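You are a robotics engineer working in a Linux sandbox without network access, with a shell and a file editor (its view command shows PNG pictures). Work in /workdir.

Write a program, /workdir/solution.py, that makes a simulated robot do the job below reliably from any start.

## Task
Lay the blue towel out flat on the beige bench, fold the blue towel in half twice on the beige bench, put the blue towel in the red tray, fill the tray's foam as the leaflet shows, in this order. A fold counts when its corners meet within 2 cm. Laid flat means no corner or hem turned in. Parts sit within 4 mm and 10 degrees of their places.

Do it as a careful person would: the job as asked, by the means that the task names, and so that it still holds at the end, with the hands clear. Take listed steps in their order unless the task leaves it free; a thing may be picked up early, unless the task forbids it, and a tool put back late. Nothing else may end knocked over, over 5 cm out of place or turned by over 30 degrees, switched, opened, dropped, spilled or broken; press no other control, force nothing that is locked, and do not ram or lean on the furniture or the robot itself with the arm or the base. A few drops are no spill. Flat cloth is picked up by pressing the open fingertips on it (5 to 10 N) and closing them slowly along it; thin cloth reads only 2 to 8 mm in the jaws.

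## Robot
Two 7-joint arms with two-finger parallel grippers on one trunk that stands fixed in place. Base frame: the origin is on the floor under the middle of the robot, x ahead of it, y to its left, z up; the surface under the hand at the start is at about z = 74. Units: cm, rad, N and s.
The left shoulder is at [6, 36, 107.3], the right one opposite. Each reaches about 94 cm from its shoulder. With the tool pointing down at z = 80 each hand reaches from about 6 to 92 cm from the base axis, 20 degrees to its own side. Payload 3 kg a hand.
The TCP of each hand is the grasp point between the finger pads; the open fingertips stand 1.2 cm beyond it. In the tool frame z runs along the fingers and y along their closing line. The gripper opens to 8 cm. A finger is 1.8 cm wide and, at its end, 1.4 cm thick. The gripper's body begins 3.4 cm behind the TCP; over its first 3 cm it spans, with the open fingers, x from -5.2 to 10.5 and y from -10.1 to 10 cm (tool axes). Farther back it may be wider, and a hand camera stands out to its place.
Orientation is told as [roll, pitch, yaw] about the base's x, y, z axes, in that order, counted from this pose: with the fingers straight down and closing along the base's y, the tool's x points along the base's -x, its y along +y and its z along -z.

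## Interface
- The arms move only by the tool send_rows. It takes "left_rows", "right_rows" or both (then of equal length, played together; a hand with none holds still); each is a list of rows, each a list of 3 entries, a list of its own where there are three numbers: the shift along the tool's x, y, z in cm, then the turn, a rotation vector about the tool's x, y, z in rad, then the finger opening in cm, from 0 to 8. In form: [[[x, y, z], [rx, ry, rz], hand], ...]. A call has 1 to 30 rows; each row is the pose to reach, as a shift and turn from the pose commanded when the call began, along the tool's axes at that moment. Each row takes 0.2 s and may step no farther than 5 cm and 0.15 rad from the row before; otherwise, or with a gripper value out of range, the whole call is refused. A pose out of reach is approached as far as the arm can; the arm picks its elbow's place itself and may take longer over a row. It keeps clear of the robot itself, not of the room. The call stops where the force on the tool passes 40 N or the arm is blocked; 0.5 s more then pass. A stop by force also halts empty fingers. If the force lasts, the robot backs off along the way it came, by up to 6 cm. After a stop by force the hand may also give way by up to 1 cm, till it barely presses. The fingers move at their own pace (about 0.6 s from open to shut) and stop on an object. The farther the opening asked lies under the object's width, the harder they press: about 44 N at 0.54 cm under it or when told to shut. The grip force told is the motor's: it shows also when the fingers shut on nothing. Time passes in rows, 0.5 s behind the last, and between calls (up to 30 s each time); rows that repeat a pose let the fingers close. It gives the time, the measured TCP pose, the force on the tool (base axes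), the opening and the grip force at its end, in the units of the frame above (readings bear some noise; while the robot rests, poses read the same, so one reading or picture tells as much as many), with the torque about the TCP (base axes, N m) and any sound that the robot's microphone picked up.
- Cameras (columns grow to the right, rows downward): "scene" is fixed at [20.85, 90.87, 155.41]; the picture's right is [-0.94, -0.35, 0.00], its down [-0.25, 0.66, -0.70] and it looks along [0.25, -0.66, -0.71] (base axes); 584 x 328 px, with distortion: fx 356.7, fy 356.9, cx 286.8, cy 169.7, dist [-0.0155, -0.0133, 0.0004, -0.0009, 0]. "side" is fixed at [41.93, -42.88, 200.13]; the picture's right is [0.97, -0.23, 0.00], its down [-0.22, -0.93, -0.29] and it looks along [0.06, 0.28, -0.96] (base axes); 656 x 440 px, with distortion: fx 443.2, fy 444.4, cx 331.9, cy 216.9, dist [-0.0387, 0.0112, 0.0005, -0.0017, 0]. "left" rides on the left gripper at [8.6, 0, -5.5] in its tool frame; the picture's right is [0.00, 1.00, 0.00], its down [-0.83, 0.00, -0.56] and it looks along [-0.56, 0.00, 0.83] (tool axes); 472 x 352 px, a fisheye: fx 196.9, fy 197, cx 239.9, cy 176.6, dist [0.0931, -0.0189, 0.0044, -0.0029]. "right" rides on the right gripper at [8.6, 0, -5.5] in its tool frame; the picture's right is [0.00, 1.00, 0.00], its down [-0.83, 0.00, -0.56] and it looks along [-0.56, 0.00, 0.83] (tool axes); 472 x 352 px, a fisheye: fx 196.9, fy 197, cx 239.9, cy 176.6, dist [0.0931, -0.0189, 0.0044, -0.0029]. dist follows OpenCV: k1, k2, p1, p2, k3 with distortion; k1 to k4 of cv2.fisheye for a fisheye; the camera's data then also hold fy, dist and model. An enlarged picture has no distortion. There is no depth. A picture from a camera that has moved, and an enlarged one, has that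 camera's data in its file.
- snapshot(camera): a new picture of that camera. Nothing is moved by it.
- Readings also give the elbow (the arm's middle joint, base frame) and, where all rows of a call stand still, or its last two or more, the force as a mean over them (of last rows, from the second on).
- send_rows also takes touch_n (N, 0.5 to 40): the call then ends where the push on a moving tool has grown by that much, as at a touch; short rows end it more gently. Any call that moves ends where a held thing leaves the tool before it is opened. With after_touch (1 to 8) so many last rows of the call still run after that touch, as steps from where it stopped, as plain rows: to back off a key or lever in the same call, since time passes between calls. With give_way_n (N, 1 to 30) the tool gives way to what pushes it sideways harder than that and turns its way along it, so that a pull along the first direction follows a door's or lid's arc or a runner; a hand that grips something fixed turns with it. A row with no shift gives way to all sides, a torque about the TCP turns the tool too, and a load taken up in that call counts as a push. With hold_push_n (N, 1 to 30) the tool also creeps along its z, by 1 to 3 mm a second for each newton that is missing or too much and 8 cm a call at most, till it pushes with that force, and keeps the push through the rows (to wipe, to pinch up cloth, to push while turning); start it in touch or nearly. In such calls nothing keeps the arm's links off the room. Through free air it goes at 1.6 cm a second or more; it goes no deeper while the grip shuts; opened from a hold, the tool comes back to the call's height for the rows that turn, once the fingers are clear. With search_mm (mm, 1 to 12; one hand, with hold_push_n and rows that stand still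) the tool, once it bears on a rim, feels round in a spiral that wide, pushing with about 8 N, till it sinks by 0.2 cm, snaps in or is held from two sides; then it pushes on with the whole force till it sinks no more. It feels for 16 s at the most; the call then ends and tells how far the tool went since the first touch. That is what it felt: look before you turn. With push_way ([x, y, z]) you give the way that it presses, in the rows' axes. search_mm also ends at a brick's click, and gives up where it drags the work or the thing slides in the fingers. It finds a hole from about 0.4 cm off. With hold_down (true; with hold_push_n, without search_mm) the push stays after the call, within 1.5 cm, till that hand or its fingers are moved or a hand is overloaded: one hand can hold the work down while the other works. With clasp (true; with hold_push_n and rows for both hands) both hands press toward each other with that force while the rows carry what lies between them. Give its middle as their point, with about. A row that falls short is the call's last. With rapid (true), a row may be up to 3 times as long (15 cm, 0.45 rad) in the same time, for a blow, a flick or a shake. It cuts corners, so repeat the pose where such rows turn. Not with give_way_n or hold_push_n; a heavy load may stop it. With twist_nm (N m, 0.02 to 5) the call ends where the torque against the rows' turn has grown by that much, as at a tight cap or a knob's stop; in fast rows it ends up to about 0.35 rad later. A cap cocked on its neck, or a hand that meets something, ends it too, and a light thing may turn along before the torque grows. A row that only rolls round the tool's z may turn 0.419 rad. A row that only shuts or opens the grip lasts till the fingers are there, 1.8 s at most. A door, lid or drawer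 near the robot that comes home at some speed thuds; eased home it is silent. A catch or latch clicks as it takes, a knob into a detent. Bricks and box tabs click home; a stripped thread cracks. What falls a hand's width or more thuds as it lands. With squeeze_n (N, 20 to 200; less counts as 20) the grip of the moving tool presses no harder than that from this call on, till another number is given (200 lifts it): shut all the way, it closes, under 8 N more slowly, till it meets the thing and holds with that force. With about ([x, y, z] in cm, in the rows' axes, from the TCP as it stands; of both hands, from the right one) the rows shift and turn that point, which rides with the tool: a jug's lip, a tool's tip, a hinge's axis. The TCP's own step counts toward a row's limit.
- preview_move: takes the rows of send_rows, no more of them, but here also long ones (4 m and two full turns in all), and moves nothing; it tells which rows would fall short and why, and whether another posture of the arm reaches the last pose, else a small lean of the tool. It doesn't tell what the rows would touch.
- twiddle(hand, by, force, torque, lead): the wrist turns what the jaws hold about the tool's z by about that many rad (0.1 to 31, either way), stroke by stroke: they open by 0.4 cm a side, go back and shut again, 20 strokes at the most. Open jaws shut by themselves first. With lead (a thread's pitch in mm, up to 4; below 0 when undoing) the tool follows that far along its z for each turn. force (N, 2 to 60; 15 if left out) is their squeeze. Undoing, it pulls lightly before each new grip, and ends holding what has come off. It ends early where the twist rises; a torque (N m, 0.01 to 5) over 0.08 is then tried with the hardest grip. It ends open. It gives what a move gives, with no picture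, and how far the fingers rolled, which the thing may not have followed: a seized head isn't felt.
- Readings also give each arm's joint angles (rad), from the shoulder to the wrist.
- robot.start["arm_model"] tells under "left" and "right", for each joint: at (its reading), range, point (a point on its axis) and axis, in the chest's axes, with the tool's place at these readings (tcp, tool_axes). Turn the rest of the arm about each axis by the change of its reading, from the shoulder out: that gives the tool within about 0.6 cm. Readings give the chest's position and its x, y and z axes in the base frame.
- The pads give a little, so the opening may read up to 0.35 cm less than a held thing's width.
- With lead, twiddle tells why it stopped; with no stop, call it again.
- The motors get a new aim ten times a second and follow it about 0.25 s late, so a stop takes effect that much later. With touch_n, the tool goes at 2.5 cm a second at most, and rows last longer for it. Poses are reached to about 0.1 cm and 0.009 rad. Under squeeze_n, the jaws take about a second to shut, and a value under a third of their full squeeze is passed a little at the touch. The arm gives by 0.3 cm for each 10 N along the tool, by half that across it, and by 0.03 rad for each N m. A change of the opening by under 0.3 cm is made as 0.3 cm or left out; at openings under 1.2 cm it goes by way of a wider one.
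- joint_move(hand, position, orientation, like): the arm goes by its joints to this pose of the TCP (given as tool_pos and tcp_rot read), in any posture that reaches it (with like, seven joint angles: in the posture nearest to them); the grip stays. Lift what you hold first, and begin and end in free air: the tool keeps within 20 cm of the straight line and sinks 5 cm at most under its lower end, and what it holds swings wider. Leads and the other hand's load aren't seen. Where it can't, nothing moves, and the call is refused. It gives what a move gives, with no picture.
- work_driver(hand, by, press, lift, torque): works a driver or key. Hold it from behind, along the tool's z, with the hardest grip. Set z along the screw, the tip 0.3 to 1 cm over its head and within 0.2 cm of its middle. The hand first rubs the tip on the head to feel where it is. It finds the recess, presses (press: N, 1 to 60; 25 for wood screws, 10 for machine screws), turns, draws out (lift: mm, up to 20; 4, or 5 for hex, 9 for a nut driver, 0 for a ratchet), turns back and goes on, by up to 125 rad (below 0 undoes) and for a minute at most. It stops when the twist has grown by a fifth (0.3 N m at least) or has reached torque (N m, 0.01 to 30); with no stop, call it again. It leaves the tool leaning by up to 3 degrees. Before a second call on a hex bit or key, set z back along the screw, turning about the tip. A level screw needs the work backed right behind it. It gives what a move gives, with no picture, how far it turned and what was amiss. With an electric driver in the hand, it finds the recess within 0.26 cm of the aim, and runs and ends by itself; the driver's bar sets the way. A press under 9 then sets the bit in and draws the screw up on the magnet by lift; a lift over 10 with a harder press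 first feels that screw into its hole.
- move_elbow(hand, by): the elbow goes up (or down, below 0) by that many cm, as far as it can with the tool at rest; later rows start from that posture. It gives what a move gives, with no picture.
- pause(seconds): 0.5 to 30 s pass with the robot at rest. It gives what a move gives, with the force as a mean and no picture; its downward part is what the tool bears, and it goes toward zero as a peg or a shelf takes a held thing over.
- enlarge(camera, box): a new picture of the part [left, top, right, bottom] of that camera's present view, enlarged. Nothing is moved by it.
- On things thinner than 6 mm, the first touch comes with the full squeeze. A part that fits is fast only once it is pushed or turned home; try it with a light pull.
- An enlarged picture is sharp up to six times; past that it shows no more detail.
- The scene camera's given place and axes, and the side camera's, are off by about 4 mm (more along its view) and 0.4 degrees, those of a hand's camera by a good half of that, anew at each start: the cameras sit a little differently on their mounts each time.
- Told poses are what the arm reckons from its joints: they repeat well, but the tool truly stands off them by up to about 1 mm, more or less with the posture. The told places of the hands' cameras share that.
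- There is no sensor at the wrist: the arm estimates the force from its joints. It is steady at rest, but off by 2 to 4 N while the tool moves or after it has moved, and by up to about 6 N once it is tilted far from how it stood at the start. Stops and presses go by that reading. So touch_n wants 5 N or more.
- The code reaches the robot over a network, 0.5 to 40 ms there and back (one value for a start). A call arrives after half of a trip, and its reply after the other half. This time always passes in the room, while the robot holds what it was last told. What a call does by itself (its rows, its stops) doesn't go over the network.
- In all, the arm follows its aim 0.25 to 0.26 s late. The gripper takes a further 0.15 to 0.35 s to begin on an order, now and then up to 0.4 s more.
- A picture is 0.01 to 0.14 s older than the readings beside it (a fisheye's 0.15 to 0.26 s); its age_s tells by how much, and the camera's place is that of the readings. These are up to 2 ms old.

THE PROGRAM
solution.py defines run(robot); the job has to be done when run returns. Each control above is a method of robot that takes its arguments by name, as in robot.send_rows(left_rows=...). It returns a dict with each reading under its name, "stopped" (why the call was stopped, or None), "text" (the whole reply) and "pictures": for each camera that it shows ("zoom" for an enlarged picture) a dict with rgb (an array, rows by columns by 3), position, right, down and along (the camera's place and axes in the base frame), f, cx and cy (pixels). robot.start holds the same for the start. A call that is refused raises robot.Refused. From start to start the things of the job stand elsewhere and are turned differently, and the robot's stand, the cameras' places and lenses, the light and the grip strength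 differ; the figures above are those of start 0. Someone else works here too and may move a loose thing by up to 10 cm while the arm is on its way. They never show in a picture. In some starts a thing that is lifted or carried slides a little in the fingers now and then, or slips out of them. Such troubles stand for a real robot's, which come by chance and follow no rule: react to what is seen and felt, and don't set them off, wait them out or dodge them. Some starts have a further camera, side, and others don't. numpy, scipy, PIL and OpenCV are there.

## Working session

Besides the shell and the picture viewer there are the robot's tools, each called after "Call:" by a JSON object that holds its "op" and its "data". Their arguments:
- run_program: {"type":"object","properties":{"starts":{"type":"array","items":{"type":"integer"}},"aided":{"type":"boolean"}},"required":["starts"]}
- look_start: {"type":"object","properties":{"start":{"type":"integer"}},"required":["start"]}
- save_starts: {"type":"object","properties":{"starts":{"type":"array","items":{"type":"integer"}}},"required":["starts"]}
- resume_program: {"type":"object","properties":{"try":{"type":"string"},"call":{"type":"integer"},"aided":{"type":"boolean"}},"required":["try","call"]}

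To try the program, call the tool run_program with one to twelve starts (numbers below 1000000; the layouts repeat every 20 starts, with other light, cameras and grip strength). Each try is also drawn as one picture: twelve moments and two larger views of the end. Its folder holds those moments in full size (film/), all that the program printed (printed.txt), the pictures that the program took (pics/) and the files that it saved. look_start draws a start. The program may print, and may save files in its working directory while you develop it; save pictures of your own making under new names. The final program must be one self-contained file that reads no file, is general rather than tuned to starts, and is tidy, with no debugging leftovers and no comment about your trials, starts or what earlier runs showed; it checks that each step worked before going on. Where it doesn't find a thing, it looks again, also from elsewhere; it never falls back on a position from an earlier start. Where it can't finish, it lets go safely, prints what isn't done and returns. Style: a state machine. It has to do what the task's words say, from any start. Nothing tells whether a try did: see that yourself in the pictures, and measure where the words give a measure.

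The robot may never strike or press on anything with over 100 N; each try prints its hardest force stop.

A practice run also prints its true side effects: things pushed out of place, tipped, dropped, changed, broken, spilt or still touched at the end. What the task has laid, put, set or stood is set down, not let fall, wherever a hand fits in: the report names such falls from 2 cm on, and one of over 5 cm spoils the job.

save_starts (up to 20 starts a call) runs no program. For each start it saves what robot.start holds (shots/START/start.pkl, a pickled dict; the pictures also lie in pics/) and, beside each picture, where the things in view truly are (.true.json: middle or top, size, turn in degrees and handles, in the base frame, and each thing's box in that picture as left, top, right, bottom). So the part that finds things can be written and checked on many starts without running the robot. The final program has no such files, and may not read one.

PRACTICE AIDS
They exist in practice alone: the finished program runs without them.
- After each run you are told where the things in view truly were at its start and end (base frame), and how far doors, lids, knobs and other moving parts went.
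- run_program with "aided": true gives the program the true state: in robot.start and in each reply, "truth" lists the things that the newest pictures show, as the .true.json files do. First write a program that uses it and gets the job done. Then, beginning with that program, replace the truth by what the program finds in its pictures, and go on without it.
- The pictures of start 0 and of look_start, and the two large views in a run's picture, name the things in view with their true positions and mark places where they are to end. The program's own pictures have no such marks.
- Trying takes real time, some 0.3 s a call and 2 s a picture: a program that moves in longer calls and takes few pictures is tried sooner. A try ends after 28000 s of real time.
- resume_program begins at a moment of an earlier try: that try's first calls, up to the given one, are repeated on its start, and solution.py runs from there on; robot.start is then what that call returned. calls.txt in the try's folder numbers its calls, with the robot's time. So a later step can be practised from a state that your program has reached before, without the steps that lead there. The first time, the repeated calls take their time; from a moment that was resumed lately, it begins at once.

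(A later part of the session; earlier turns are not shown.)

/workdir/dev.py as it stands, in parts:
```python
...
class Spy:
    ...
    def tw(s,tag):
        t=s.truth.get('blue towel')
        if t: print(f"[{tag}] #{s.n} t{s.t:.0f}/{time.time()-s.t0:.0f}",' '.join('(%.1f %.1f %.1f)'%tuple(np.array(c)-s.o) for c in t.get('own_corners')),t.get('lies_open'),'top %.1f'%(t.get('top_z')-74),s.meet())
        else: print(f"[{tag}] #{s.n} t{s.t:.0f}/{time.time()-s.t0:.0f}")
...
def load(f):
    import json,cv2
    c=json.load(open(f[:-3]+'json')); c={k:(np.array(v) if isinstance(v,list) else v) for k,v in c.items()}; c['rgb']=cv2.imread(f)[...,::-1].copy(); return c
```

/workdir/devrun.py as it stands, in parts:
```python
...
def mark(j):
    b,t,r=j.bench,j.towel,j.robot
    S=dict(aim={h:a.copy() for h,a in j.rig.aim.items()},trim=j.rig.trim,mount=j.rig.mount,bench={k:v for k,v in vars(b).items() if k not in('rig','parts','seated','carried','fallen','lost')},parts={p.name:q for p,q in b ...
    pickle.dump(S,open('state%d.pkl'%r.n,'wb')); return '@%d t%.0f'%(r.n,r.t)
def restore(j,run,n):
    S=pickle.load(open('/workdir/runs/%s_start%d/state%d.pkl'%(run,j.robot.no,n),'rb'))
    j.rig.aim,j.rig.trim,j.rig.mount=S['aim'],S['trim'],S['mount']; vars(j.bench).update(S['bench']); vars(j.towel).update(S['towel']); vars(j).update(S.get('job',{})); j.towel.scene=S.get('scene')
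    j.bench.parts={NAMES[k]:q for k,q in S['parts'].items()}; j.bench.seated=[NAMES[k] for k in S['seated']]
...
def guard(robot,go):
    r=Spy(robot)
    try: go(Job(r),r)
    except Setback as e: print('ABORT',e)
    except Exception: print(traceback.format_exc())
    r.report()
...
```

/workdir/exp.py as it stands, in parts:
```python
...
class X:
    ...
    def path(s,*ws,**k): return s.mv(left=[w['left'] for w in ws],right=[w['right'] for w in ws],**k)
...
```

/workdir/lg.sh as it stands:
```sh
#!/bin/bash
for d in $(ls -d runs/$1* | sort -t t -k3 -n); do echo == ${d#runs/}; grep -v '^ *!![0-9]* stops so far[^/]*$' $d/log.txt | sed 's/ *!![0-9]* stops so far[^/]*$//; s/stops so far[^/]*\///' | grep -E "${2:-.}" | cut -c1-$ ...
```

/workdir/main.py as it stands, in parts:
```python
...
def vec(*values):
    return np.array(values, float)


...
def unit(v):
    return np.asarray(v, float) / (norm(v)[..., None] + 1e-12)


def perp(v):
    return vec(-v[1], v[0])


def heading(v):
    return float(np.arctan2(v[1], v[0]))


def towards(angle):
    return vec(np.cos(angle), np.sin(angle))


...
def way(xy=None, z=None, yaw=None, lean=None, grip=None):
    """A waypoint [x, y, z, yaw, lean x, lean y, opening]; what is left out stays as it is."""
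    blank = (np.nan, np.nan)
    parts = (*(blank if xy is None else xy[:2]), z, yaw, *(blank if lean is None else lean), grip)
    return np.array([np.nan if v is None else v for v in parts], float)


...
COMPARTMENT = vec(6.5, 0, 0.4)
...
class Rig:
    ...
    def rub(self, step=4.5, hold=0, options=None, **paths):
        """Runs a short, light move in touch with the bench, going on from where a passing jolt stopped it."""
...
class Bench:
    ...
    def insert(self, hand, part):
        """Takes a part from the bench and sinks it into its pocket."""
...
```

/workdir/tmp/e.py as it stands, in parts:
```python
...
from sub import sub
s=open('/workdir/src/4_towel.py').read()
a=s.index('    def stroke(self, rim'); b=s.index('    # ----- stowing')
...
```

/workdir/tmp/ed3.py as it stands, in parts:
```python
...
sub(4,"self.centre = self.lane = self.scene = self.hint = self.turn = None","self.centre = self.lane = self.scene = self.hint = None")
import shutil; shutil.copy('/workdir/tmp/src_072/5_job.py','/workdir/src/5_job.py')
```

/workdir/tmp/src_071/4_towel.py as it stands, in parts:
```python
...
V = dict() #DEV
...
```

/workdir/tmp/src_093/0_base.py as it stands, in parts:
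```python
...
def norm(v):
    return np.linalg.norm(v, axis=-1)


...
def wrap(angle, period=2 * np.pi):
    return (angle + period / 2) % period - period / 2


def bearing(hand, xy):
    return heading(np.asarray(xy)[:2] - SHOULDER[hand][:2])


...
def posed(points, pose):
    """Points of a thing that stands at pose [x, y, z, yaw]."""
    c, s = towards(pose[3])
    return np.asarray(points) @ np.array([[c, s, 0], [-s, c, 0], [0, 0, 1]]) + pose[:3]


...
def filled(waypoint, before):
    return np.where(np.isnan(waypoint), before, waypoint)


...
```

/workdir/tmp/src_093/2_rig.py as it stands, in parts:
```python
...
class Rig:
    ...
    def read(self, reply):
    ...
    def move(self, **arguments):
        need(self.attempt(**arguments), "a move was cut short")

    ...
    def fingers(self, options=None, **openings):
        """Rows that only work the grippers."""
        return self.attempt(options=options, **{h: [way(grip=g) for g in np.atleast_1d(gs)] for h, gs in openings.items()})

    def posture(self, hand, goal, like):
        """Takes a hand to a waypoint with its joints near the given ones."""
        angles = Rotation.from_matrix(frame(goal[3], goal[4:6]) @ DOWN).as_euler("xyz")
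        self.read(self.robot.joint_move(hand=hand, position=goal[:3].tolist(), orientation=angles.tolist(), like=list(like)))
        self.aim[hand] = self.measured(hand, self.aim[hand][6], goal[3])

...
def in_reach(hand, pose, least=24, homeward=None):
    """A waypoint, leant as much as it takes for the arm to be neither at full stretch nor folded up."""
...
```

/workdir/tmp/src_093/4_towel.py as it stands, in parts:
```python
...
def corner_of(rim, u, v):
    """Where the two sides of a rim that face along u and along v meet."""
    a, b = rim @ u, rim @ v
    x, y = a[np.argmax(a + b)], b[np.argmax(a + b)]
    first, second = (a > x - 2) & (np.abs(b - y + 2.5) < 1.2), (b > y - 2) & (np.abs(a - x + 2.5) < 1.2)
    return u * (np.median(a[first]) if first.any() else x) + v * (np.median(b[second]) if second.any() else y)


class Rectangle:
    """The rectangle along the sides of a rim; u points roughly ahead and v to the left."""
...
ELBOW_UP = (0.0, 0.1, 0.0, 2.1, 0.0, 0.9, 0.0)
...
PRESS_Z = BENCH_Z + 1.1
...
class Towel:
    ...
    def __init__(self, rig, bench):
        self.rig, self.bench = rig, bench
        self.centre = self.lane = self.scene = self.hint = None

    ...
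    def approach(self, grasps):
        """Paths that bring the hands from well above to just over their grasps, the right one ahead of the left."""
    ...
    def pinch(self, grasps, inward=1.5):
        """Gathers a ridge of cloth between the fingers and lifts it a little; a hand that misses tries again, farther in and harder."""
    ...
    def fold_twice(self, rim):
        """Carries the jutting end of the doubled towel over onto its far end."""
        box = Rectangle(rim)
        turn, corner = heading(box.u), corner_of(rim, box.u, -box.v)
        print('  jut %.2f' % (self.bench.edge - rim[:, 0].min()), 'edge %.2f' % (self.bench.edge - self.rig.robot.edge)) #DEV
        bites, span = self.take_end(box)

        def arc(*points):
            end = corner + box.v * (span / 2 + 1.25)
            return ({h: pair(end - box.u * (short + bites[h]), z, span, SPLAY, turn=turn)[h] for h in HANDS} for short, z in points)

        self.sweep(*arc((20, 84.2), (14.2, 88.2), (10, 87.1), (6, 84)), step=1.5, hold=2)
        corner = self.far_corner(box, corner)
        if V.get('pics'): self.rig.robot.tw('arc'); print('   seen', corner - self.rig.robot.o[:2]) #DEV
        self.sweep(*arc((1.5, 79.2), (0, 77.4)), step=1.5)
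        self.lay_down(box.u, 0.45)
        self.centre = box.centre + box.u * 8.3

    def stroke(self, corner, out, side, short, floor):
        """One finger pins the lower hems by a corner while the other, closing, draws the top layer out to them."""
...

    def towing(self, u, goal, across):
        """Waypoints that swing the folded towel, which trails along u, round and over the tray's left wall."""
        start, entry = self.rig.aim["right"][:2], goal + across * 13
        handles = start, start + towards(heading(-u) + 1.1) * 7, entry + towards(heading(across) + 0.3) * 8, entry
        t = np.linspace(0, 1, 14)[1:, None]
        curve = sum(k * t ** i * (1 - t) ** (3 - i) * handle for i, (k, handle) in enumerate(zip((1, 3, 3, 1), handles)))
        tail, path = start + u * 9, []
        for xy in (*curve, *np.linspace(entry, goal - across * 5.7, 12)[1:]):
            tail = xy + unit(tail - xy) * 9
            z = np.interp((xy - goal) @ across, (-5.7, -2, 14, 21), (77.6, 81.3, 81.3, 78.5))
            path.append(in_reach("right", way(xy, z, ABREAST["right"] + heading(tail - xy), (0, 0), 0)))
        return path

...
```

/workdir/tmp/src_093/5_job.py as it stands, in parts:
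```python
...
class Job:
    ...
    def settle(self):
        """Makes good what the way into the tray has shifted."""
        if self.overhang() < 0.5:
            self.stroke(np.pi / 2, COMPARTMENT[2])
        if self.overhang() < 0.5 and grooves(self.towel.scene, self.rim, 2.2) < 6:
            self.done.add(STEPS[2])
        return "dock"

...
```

```bash
cd /workdir; cat > tmp/tow2.py <<'E'
import sys; sys.path.insert(0,'/workdir')
from main import *
def sim(h1,a1,D,a2,h2,a3=0.12,L=15,verbose=False):
    d=towards(np.radians(-65)); S=vec(18.6,29.8); G=vec(27,-7); out=towards(np.radians(135)); E=G-out*9.3
    entry=E+towards(heading(out)+a3)*D
    H=S,S+towards(heading(-d)+a1)*h1,entry+towards(heading(out)+a2)*h2,entry
    t=np.linspace(0,1,30)[1:,None]
    c=sum(k*t**i*(1-t)**(3-i)*h for i,(k,h) in enumerate(zip((1,3,3,1),H)))
    tail=S+d*L; ys=[];xs=[];push=0;last=S
    for xy in (*c,*np.linspace(entry,E,30)[1:]):
        dd=unit(tail-xy); push=max(push,unit(xy-last)@dd); last=xy
        tail=xy+dd*L
        cs=xy+np.array([dd*9.9+perp(dd)*11.8,dd*9.9-perp(dd)*11.8,dd*21.7])
        ys.append((xy[1],cs[:,1].min())); xs.append((xy[0],cs[:,0].min()))
        if verbose: print(xy.round(1),round(np.degrees(heading(dd))),cs.round(0).tolist())
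    ys=np.array(ys); xs=np.array(xs)
    hit=ys[(ys[:,1]<4.2).argmax(),0]
    return 'end %.0f handx %.1f towelx %.1f handy@hit %.1f push %.2f'%(np.degrees(heading(dd)),xs[:,0].min(),xs[:,1].min(),hit,push)
for p in [(12,1.1,24,-.5,10),(14,.8,28,-.2,14),(16,.6,28,-.2,16),(16,.5,28,0,14),(18,.6,26,0,16),(20,.7,24,.1,18),(18,.4,26,0,18,.15),(22,.6,24,0,20,.15)]:
    print(p,sim(*p))
sim(18,.6,26,0,16,verbose=True)
E
python tmp/tow2.py
```

```text
(12, 1.1, 24, -0.5, 10) end 120 handx 11.1 towelx 10.0 handy@hit 13.4 push 0.23
(14, 0.8, 28, -0.2, 14) end 126 handx 6.9 towelx 5.6 handy@hit -4.0 push 0.00
(16, 0.6, 28, -0.2, 16) end 127 handx 6.3 towelx 4.7 handy@hit -3.4 push 0.01
(16, 0.5, 28, 0, 14) end 128 handx 6.0 towelx 4.4 handy@hit -3.4 push 0.00
(18, 0.6, 26, 0, 16) end 128 handx 5.7 towelx 4.3 handy@hit -3.6 push 0.00
(20, 0.7, 24, 0.1, 18) end 129 handx 4.6 towelx 3.7 handy@hit -3.4 push 0.00
(18, 0.4, 26, 0, 18, 0.15) end 130 handx 5.4 towelx 3.3 handy@hit -3.5 push 0.00
(22, 0.6, 24, 0, 20, 0.15) end 131 handx 4.0 towelx 2.8 handy@hit -3.3 push 0.00
[17.  30.6] -61 [[32.0, 28.0], [11.0, 16.0], [27.0, 12.0]]
[15.6 31.2] -58 [[31.0, 29.0], [11.0, 17.0], [27.0, 13.0]]
[14.2 31.6] -54 [[30.0, 30.0], [10.0, 17.0], [27.0, 14.0]]
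[13.  31.8] -51 [[28.0, 31.0], [10.0, 17.0], [27.0, 15.0]]
[11.8 31.7] -48 [[27.0, 32.0], [10.0, 16.0], [26.0, 16.0]]
[10.8 31.5] -44 [[26.0, 33.0], [10.0, 16.0], [26.0, 16.0]]
[ 9.8 31.1] -41 [[25.0, 34.0], [10.0, 16.0], [26.0, 17.0]]
[ 9.  30.6] -37 [[24.0, 34.0], [10.0, 15.0], [26.0, 17.0]]
[ 8.2 29.9] -33 [[23.0, 34.0], [10.0, 15.0], [26.0, 18.0]]
[ 7.6 29. ] -29 [[22.0, 34.0], [10.0, 14.0], [26.0, 18.0]]
[ 7. 28.] -25 [[21.0, 35.0], [11.0, 13.0], [27.0, 19.0]]
[ 6.5 27. ] -21 [[20.0, 35.0], [12.0, 12.0], [27.0, 19.0]]
[ 6.2 25.8] -16 [[19.0, 34.0], [12.0, 12.0], [27.0, 20.0]]
[ 5.9 24.5] -11 [[18.0, 34.0], [13.0, 11.0], [27.0, 20.0]]
[ 5.7 23.1] -6 [[17.0, 34.0], [14.0, 10.0], [27.0, 21.0]]
[ 5.7 21.7] 0 [[16.0, 33.0], [16.0, 10.0], [27.0, 22.0]]
[ 5.7 20.2] 6 [[14.0, 33.0], [17.0, 9.0], [27.0, 22.0]]
[ 5.8 18.7] 11 [[13.0, 32.0], [18.0, 9.0], [27.0, 23.0]]
[ 6.  17.1] 17 [[12.0, 31.0], [19.0, 9.0], [27.0, 24.0]]
[ 6.3 15.6] 23 [[11.0, 30.0], [20.0, 9.0], [26.0, 24.0]]
[ 6.7 14. ] 29 [[10.0, 29.0], [21.0, 9.0], [26.0, 25.0]]
[ 7.2 12.4] 35 [[8.0, 28.0], [22.0, 8.0], [25.0, 25.0]]
[ 7.7 10.9] 41 [[7.0, 26.0], [23.0, 8.0], [24.0, 25.0]]
[8.4 9.3] 47 [[7.0, 25.0], [24.0, 9.0], [23.0, 25.0]]
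[9.2 7.8] 53 [[6.0, 23.0], [25.0, 9.0], [22.0, 25.0]]
[10.   6.4] 59 [[5.0, 21.0], [25.0, 9.0], [21.0, 25.0]]
[11.  5.] 64 [[5.0, 19.0], [26.0, 9.0], [20.0, 25.0]]
[12.   3.7] 70 [[4.0, 17.0], [27.0, 9.0], [20.0, 24.0]]
[13.1  2.5] 75 [[4.0, 15.0], [27.0, 9.0], [19.0, 23.0]]
[13.8  1.9] 78 [[4.0, 14.0], [27.0, 9.0], [18.0, 23.0]]
[14.5  1.4] 81 [[4.0, 13.0], [28.0, 9.0], [18.0, 23.0]]
[15.2  0.8] 84 [[5.0, 12.0], [28.0, 9.0], [18.0, 22.0]]
[15.9  0.3] 87 [[5.0, 11.0], [28.0, 9.0], [17.0, 22.0]]
[16.6 -0.3] 89 [[5.0, 10.0], [29.0, 9.0], [17.0, 21.0]]
[17.4 -0.8] 92 [[5.0, 9.0], [29.0, 9.0], [17.0, 21.0]]
[18.1 -1.4] 95 [[6.0, 8.0], [29.0, 9.0], [16.0, 20.0]]
[18.8 -2. ] 97 [[6.0, 6.0], [29.0, 9.0], [16.0, 20.0]]
[19.5 -2.5] 99 [[6.0, 5.0], [30.0, 9.0], [16.0, 19.0]]
[20.2 -3.1] 102 [[7.0, 4.0], [30.0, 9.0], [16.0, 18.0]]
[20.9 -3.6] 104 [[7.0, 3.0], [30.0, 9.0], [16.0, 17.0]]
[21.6 -4.2] 106 [[8.0, 2.0], [30.0, 9.0], [16.0, 17.0]]
[22.3 -4.7] 108 [[8.0, 1.0], [31.0, 8.0], [16.0, 16.0]]
[23.  -5.3] 109 [[9.0, 0.0], [31.0, 8.0], [16.0, 15.0]]
[23.7 -5.8] 111 [[9.0, -1.0], [31.0, 8.0], [16.0, 14.0]]
[24.4 -6.4] 113 [[10.0, -2.0], [31.0, 7.0], [16.0, 14.0]]
[25.1 -6.9] 114 [[10.0, -3.0], [32.0, 7.0], [16.0, 13.0]]
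[25.8 -7.5] 116 [[11.0, -4.0], [32.0, 7.0], [16.0, 12.0]]
[26.5 -8. ] 117 [[11.0, -5.0], [32.0, 6.0], [17.0, 11.0]]
[27.2 -8.6] 119 [[12.0, -6.0], [33.0, 6.0], [17.0, 10.0]]
[27.9 -9.1] 120 [[13.0, -6.0], [33.0, 5.0], [17.0, 10.0]]
[28.6 -9.7] 121 [[13.0, -7.0], [34.0, 5.0], [17.0, 9.0]]
[ 29.3 -10.3] 122 [[14.0, -8.0], [34.0, 4.0], [18.0, 8.0]]
[ 30.  -10.8] 123 [[15.0, -9.0], [34.0, 4.0], [18.0, 7.0]]
[ 30.8 -11.4] 124 [[15.0, -10.0], [35.0, 3.0], [18.0, 7.0]]
[ 31.5 -11.9] 125 [[16.0, -11.0], [35.0, 3.0], [19.0, 6.0]]
[ 32.2 -12.5] 126 [[17.0, -11.0], [36.0, 2.0], [19.0, 5.0]]
[ 32.9 -13. ] 127 [[17.0, -12.0], [36.0, 2.0], [20.0, 4.0]]
[ 33.6 -13.6] 128 [[18.0, -13.0], [37.0, 1.0], [20.0, 4.0]]
```

```bash
cd /workdir; python - <<'E'
import re
s=open('src/4_towel.py').read()
i=s.index('    def towing(self')
s=s[:i]+'''    def towing(self, tail, goal, out):
        """Waypoints that swing the folded towel, which trails from the hand, round and along a diagonal of the compartment."""
        start, end = self.rig.aim["right"], goal - out * 9.8
        entry = end + towards(heading(out) + 0.12) * min(26, norm(end - start[:2]))
        wide = np.clip(norm(entry - start[:2]) / 28, 0, 1)
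        handles = start[:2], start[:2] + towards(heading(-tail) + 0.6) * 18 * wide, entry + out * 16 * wide, entry
        t = np.linspace(0, 1, 16)[1:, None]
        curve = sum(k * t ** i * (1 - t) ** (3 - i) * handle for i, (k, handle) in enumerate(zip((1, 3, 3, 1), handles)))
        trailing, yaw, path = start[:2] + tail * 12, start[3], []
        for xy in (*curve, *np.linspace(entry, end, 14)[1:]):
            trailing = xy + unit(trailing - xy) * 12
            yaw += wrap(heading(trailing - xy) - yaw) / 1.5
            z = np.interp((xy - goal)[1], (end[1] - goal[1], -3.5, 16, 26), (78.2, 82, 82, 78.5))
            path.append(in_reach("right", way(xy, z, max(yaw, bearing("right", xy) - 1.9), (0, 0), 0)))
        return path

    def stow(self, rim):
        """Pinches the folded towel's closed corner, where all layers join, and tows it into the tray's compartment."""
        rig, box, tray = self.rig, Rectangle(rim), self.bench.tray
        u, v = max(product((box.u, -box.u), (box.v, -box.v)), key=lambda sides: sum(sides) @ (self.apex - box.centre))
        tail, goal, out = -unit(u + v), posed(COMPARTMENT, tray)[:2], towards(tray[3] + 0.75 * np.pi)
        point = corner_of(rim, u, v) + tail * 1.9
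        grasp = in_reach("right", way(point, PRESS_Z, max(0.6 + wrap(heading(tail) - 0.6), bearing("right", point) - 1.9), (0, 0), 6.6))
        with suppress(rig.robot.Refused):
            rig.posture("right", filled(way(z=96), grasp), ELBOW_UP)
        rig.move(**self.approach({"right": grasp}))
        self.pinch({"right": grasp}, 0.6)
        if V.get('pics'): rig.robot.enlarge(camera='right', box=[110, 100, 370, 270]); rig.robot.tw('lifted') #DEV
        try:
            rig.move(step=2, right=self.towing(tail, goal, out))
        finally:
            self.apex = rig.pos["right"][:2]
        if V.get('pics'): rig.robot.snapshot(camera='scene'); rig.robot.tw('towed') #DEV
        self.centre = goal
        rig.rub(step=0.4, right=way(z=PRESS_Z + 1.1 + 0.7 * norm(rig.aim["right"][4:6])))
        rig.fingers(right=[1.5, 2.5, 3, 3])
'''
s=s.replace("self.centre = self.lane = self.scene = self.hint = None","self.centre = self.lane = self.scene = self.hint = self.apex = None")
s=s.replace("        self.centre = box.centre + box.u * 8.3\n","        self.centre, self.apex = box.centre + box.u * 8.3, box.centre + box.v * 8.3\n")
open('src/4_towel.py','w').write(s)
s=open('src/5_job.py').read()
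s=s.replace("self.stroke(np.pi / 2, COMPARTMENT[2])","self.stroke(np.pi, COMPARTMENT[2])")
open('src/5_job.py','w').write(s)
s=open('devrun.py').read()
s=s.replace("towel=dict(centre=t.centre,lane=t.lane,hint=t.hint)","towel=dict(centre=t.centre,lane=t.lane,hint=t.hint,apex=t.apex)")
open('devrun.py','w').write(s)
E
python build.py
cat > tmp/stow1.py <<'E'
import sys; sys.path.insert(0,'/workdir')
from devrun import *
def go(j,r):
    main.V.update(pics=1)
    b=j.bench
    aim=dict(j.rig.aim); restore(j,'075',131); j.rig.aim=aim; j.bench.tray=j.bench.home-vec(6.5,1,0,0)
    j.rim=pickle.load(open('/workdir/runs/075_start270/look2_145.pkl','rb'))[0][0]; b.berth=lambda: b.home-vec(0,4,0,0)
    R=Rectangle(j.rim); j.towel.apex=R.centre+8*(R.v-R.u); r.tw('start')
    j.stow(); j.settle()
def run(robot): guard(robot,go)
E
cp tmp/stow1.py solution.py
```

```text
(no output)
```

Call:
{"op": "resume_program", "data": {"try": "075_start270", "call": 145, "aided": true}}

```text
start 270: the program ran to its end; ended at 314 s after 28 calls; force stops 0; side effects: none; picture: runs/094_start270/film.png
truly, at the start (base frame, cm): blue towel middle [62.6, -7.1, 75.8], its own corners [[65.7, -6.0, 74.1], [69.7, -16.0, 75.9], [61.3, -21.1, 74.1], [57.3, 2.1, 74.1]], 33% lying open; beige bench top [59.7, -2.0, 74.0], turned -90.0 degrees; red tray top [63.0, -34.0, 74.4], turned -90.0 degrees; grease tin middle [61.6, 17.4, 75.8], turned 83.0 degrees; oil bottle middle [43.5, 39.9, 78.3], turned -13.0 degrees; threadlock bottle middle [55.3, 16.6, 77.5], turned 59.0 degrees; bit case middle [47.2, 30.5, 76.1], turned -4.0 degrees; earplug case middle [59.7, 24.6, 76.0], turned 114.0 degrees; air coupling middle [37.8, 43.7, 76.1], turned -85.0 degrees;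 leaflet middle [75.8, 32.1, 88.3], turned -90.0 degrees; red tray middle [56.5, -34.0, 75.5], turned -90.0 degrees
truly, at the end (base frame, cm): blue towel middle [63.7, -36.6, 74.8], its own corners [[57.4, -28.2, 76.7], [56.8, -27.7, 74.5], [56.6, -27.9, 74.6], [56.9, -27.8, 76.1]], 26% lying open; beige bench top [59.7, -2.0, 74.0], turned -90.0 degrees; red tray top [63.3, -37.9, 74.4], turned -91.0 degrees; grease tin middle [41.2, 23.1, 75.8], turned 93.0 degrees; oil bottle middle [43.5, 39.9, 78.3], turned -13.0 degrees; threadlock bottle middle [57.1, 35.1, 77.5], turned 82.0 degrees; bit case middle [47.2, 30.5, 76.1], turned -4.0 degrees; earplug case middle [59.7, 24.6, 76.0], turned 114.0 degrees; air coupling middle [37.8, 43.7, 76.1], turned -85.0 degrees; red tray middle [56.8, -37.8, 75.5], turned -91.0 degrees; leaflet middle [75.8, 32.1, 88.3], turned -90.0 degrees
```

```bash
cd /workdir; ./lg.sh 094 . 220
```

```text
== 094_start270
[start] #0 t0/2 (27.3 2.5 1.8) (27.8 2.5 0.1) (27.9 2.5 0.2) (27.4 2.0 1.4) 0.27 top 1.9 MEET 0.7
  press [(0.15, 3)] lifted [0.25]
[lifted] #18 t286/89 (27.1 3.2 1.8) (27.4 3.1 0.1) (27.8 3.2 0.2) (27.2 2.7 1.4) 0.24 top 5.7 MEET 0.7
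[towed] #21 t297/186 (21.3 -5.7 2.7) (20.8 -5.2 0.5) (20.6 -5.4 0.6) (20.9 -5.3 2.1) 0.24 top 5.4 MEET 0.8
[look2] #26 t314/264 (21.4 -5.7 2.7) (20.8 -5.2 0.5) (20.6 -5.4 0.6) (20.9 -5.3 2.1) 0.26 top 2.7 MEET 0.9
   neat True [17.21 16.99] area 293 fill 1.001 gap 0.4 groove 0.0 0.0 c [ 27.9  -26.53] -0.13
  inside 0.0 groove 0.0
  short [0.0, 0.0]
[end] #26 t314/264 (21.4 -5.7 2.7) (20.8 -5.2 0.5) (20.6 -5.4 0.6) (20.9 -5.3 2.1) 0.26 top 2.7 MEET 0.9
   in tray [[0.4, 9.6, 2.7], [-0.2, 10.1, 0.5], [-0.4, 9.9, 0.6], [-0.1, 10.0, 2.1]]
END tray [ 0.3 -3.8] -1.0 oil 84.96/-0.50/0 gre 53.74/-0.50/0 bit 67.67/-0.50/87 thr 74.41/-0.50/0 air 89.59/-0.50/0 ear 55.18/-0.50/25
```

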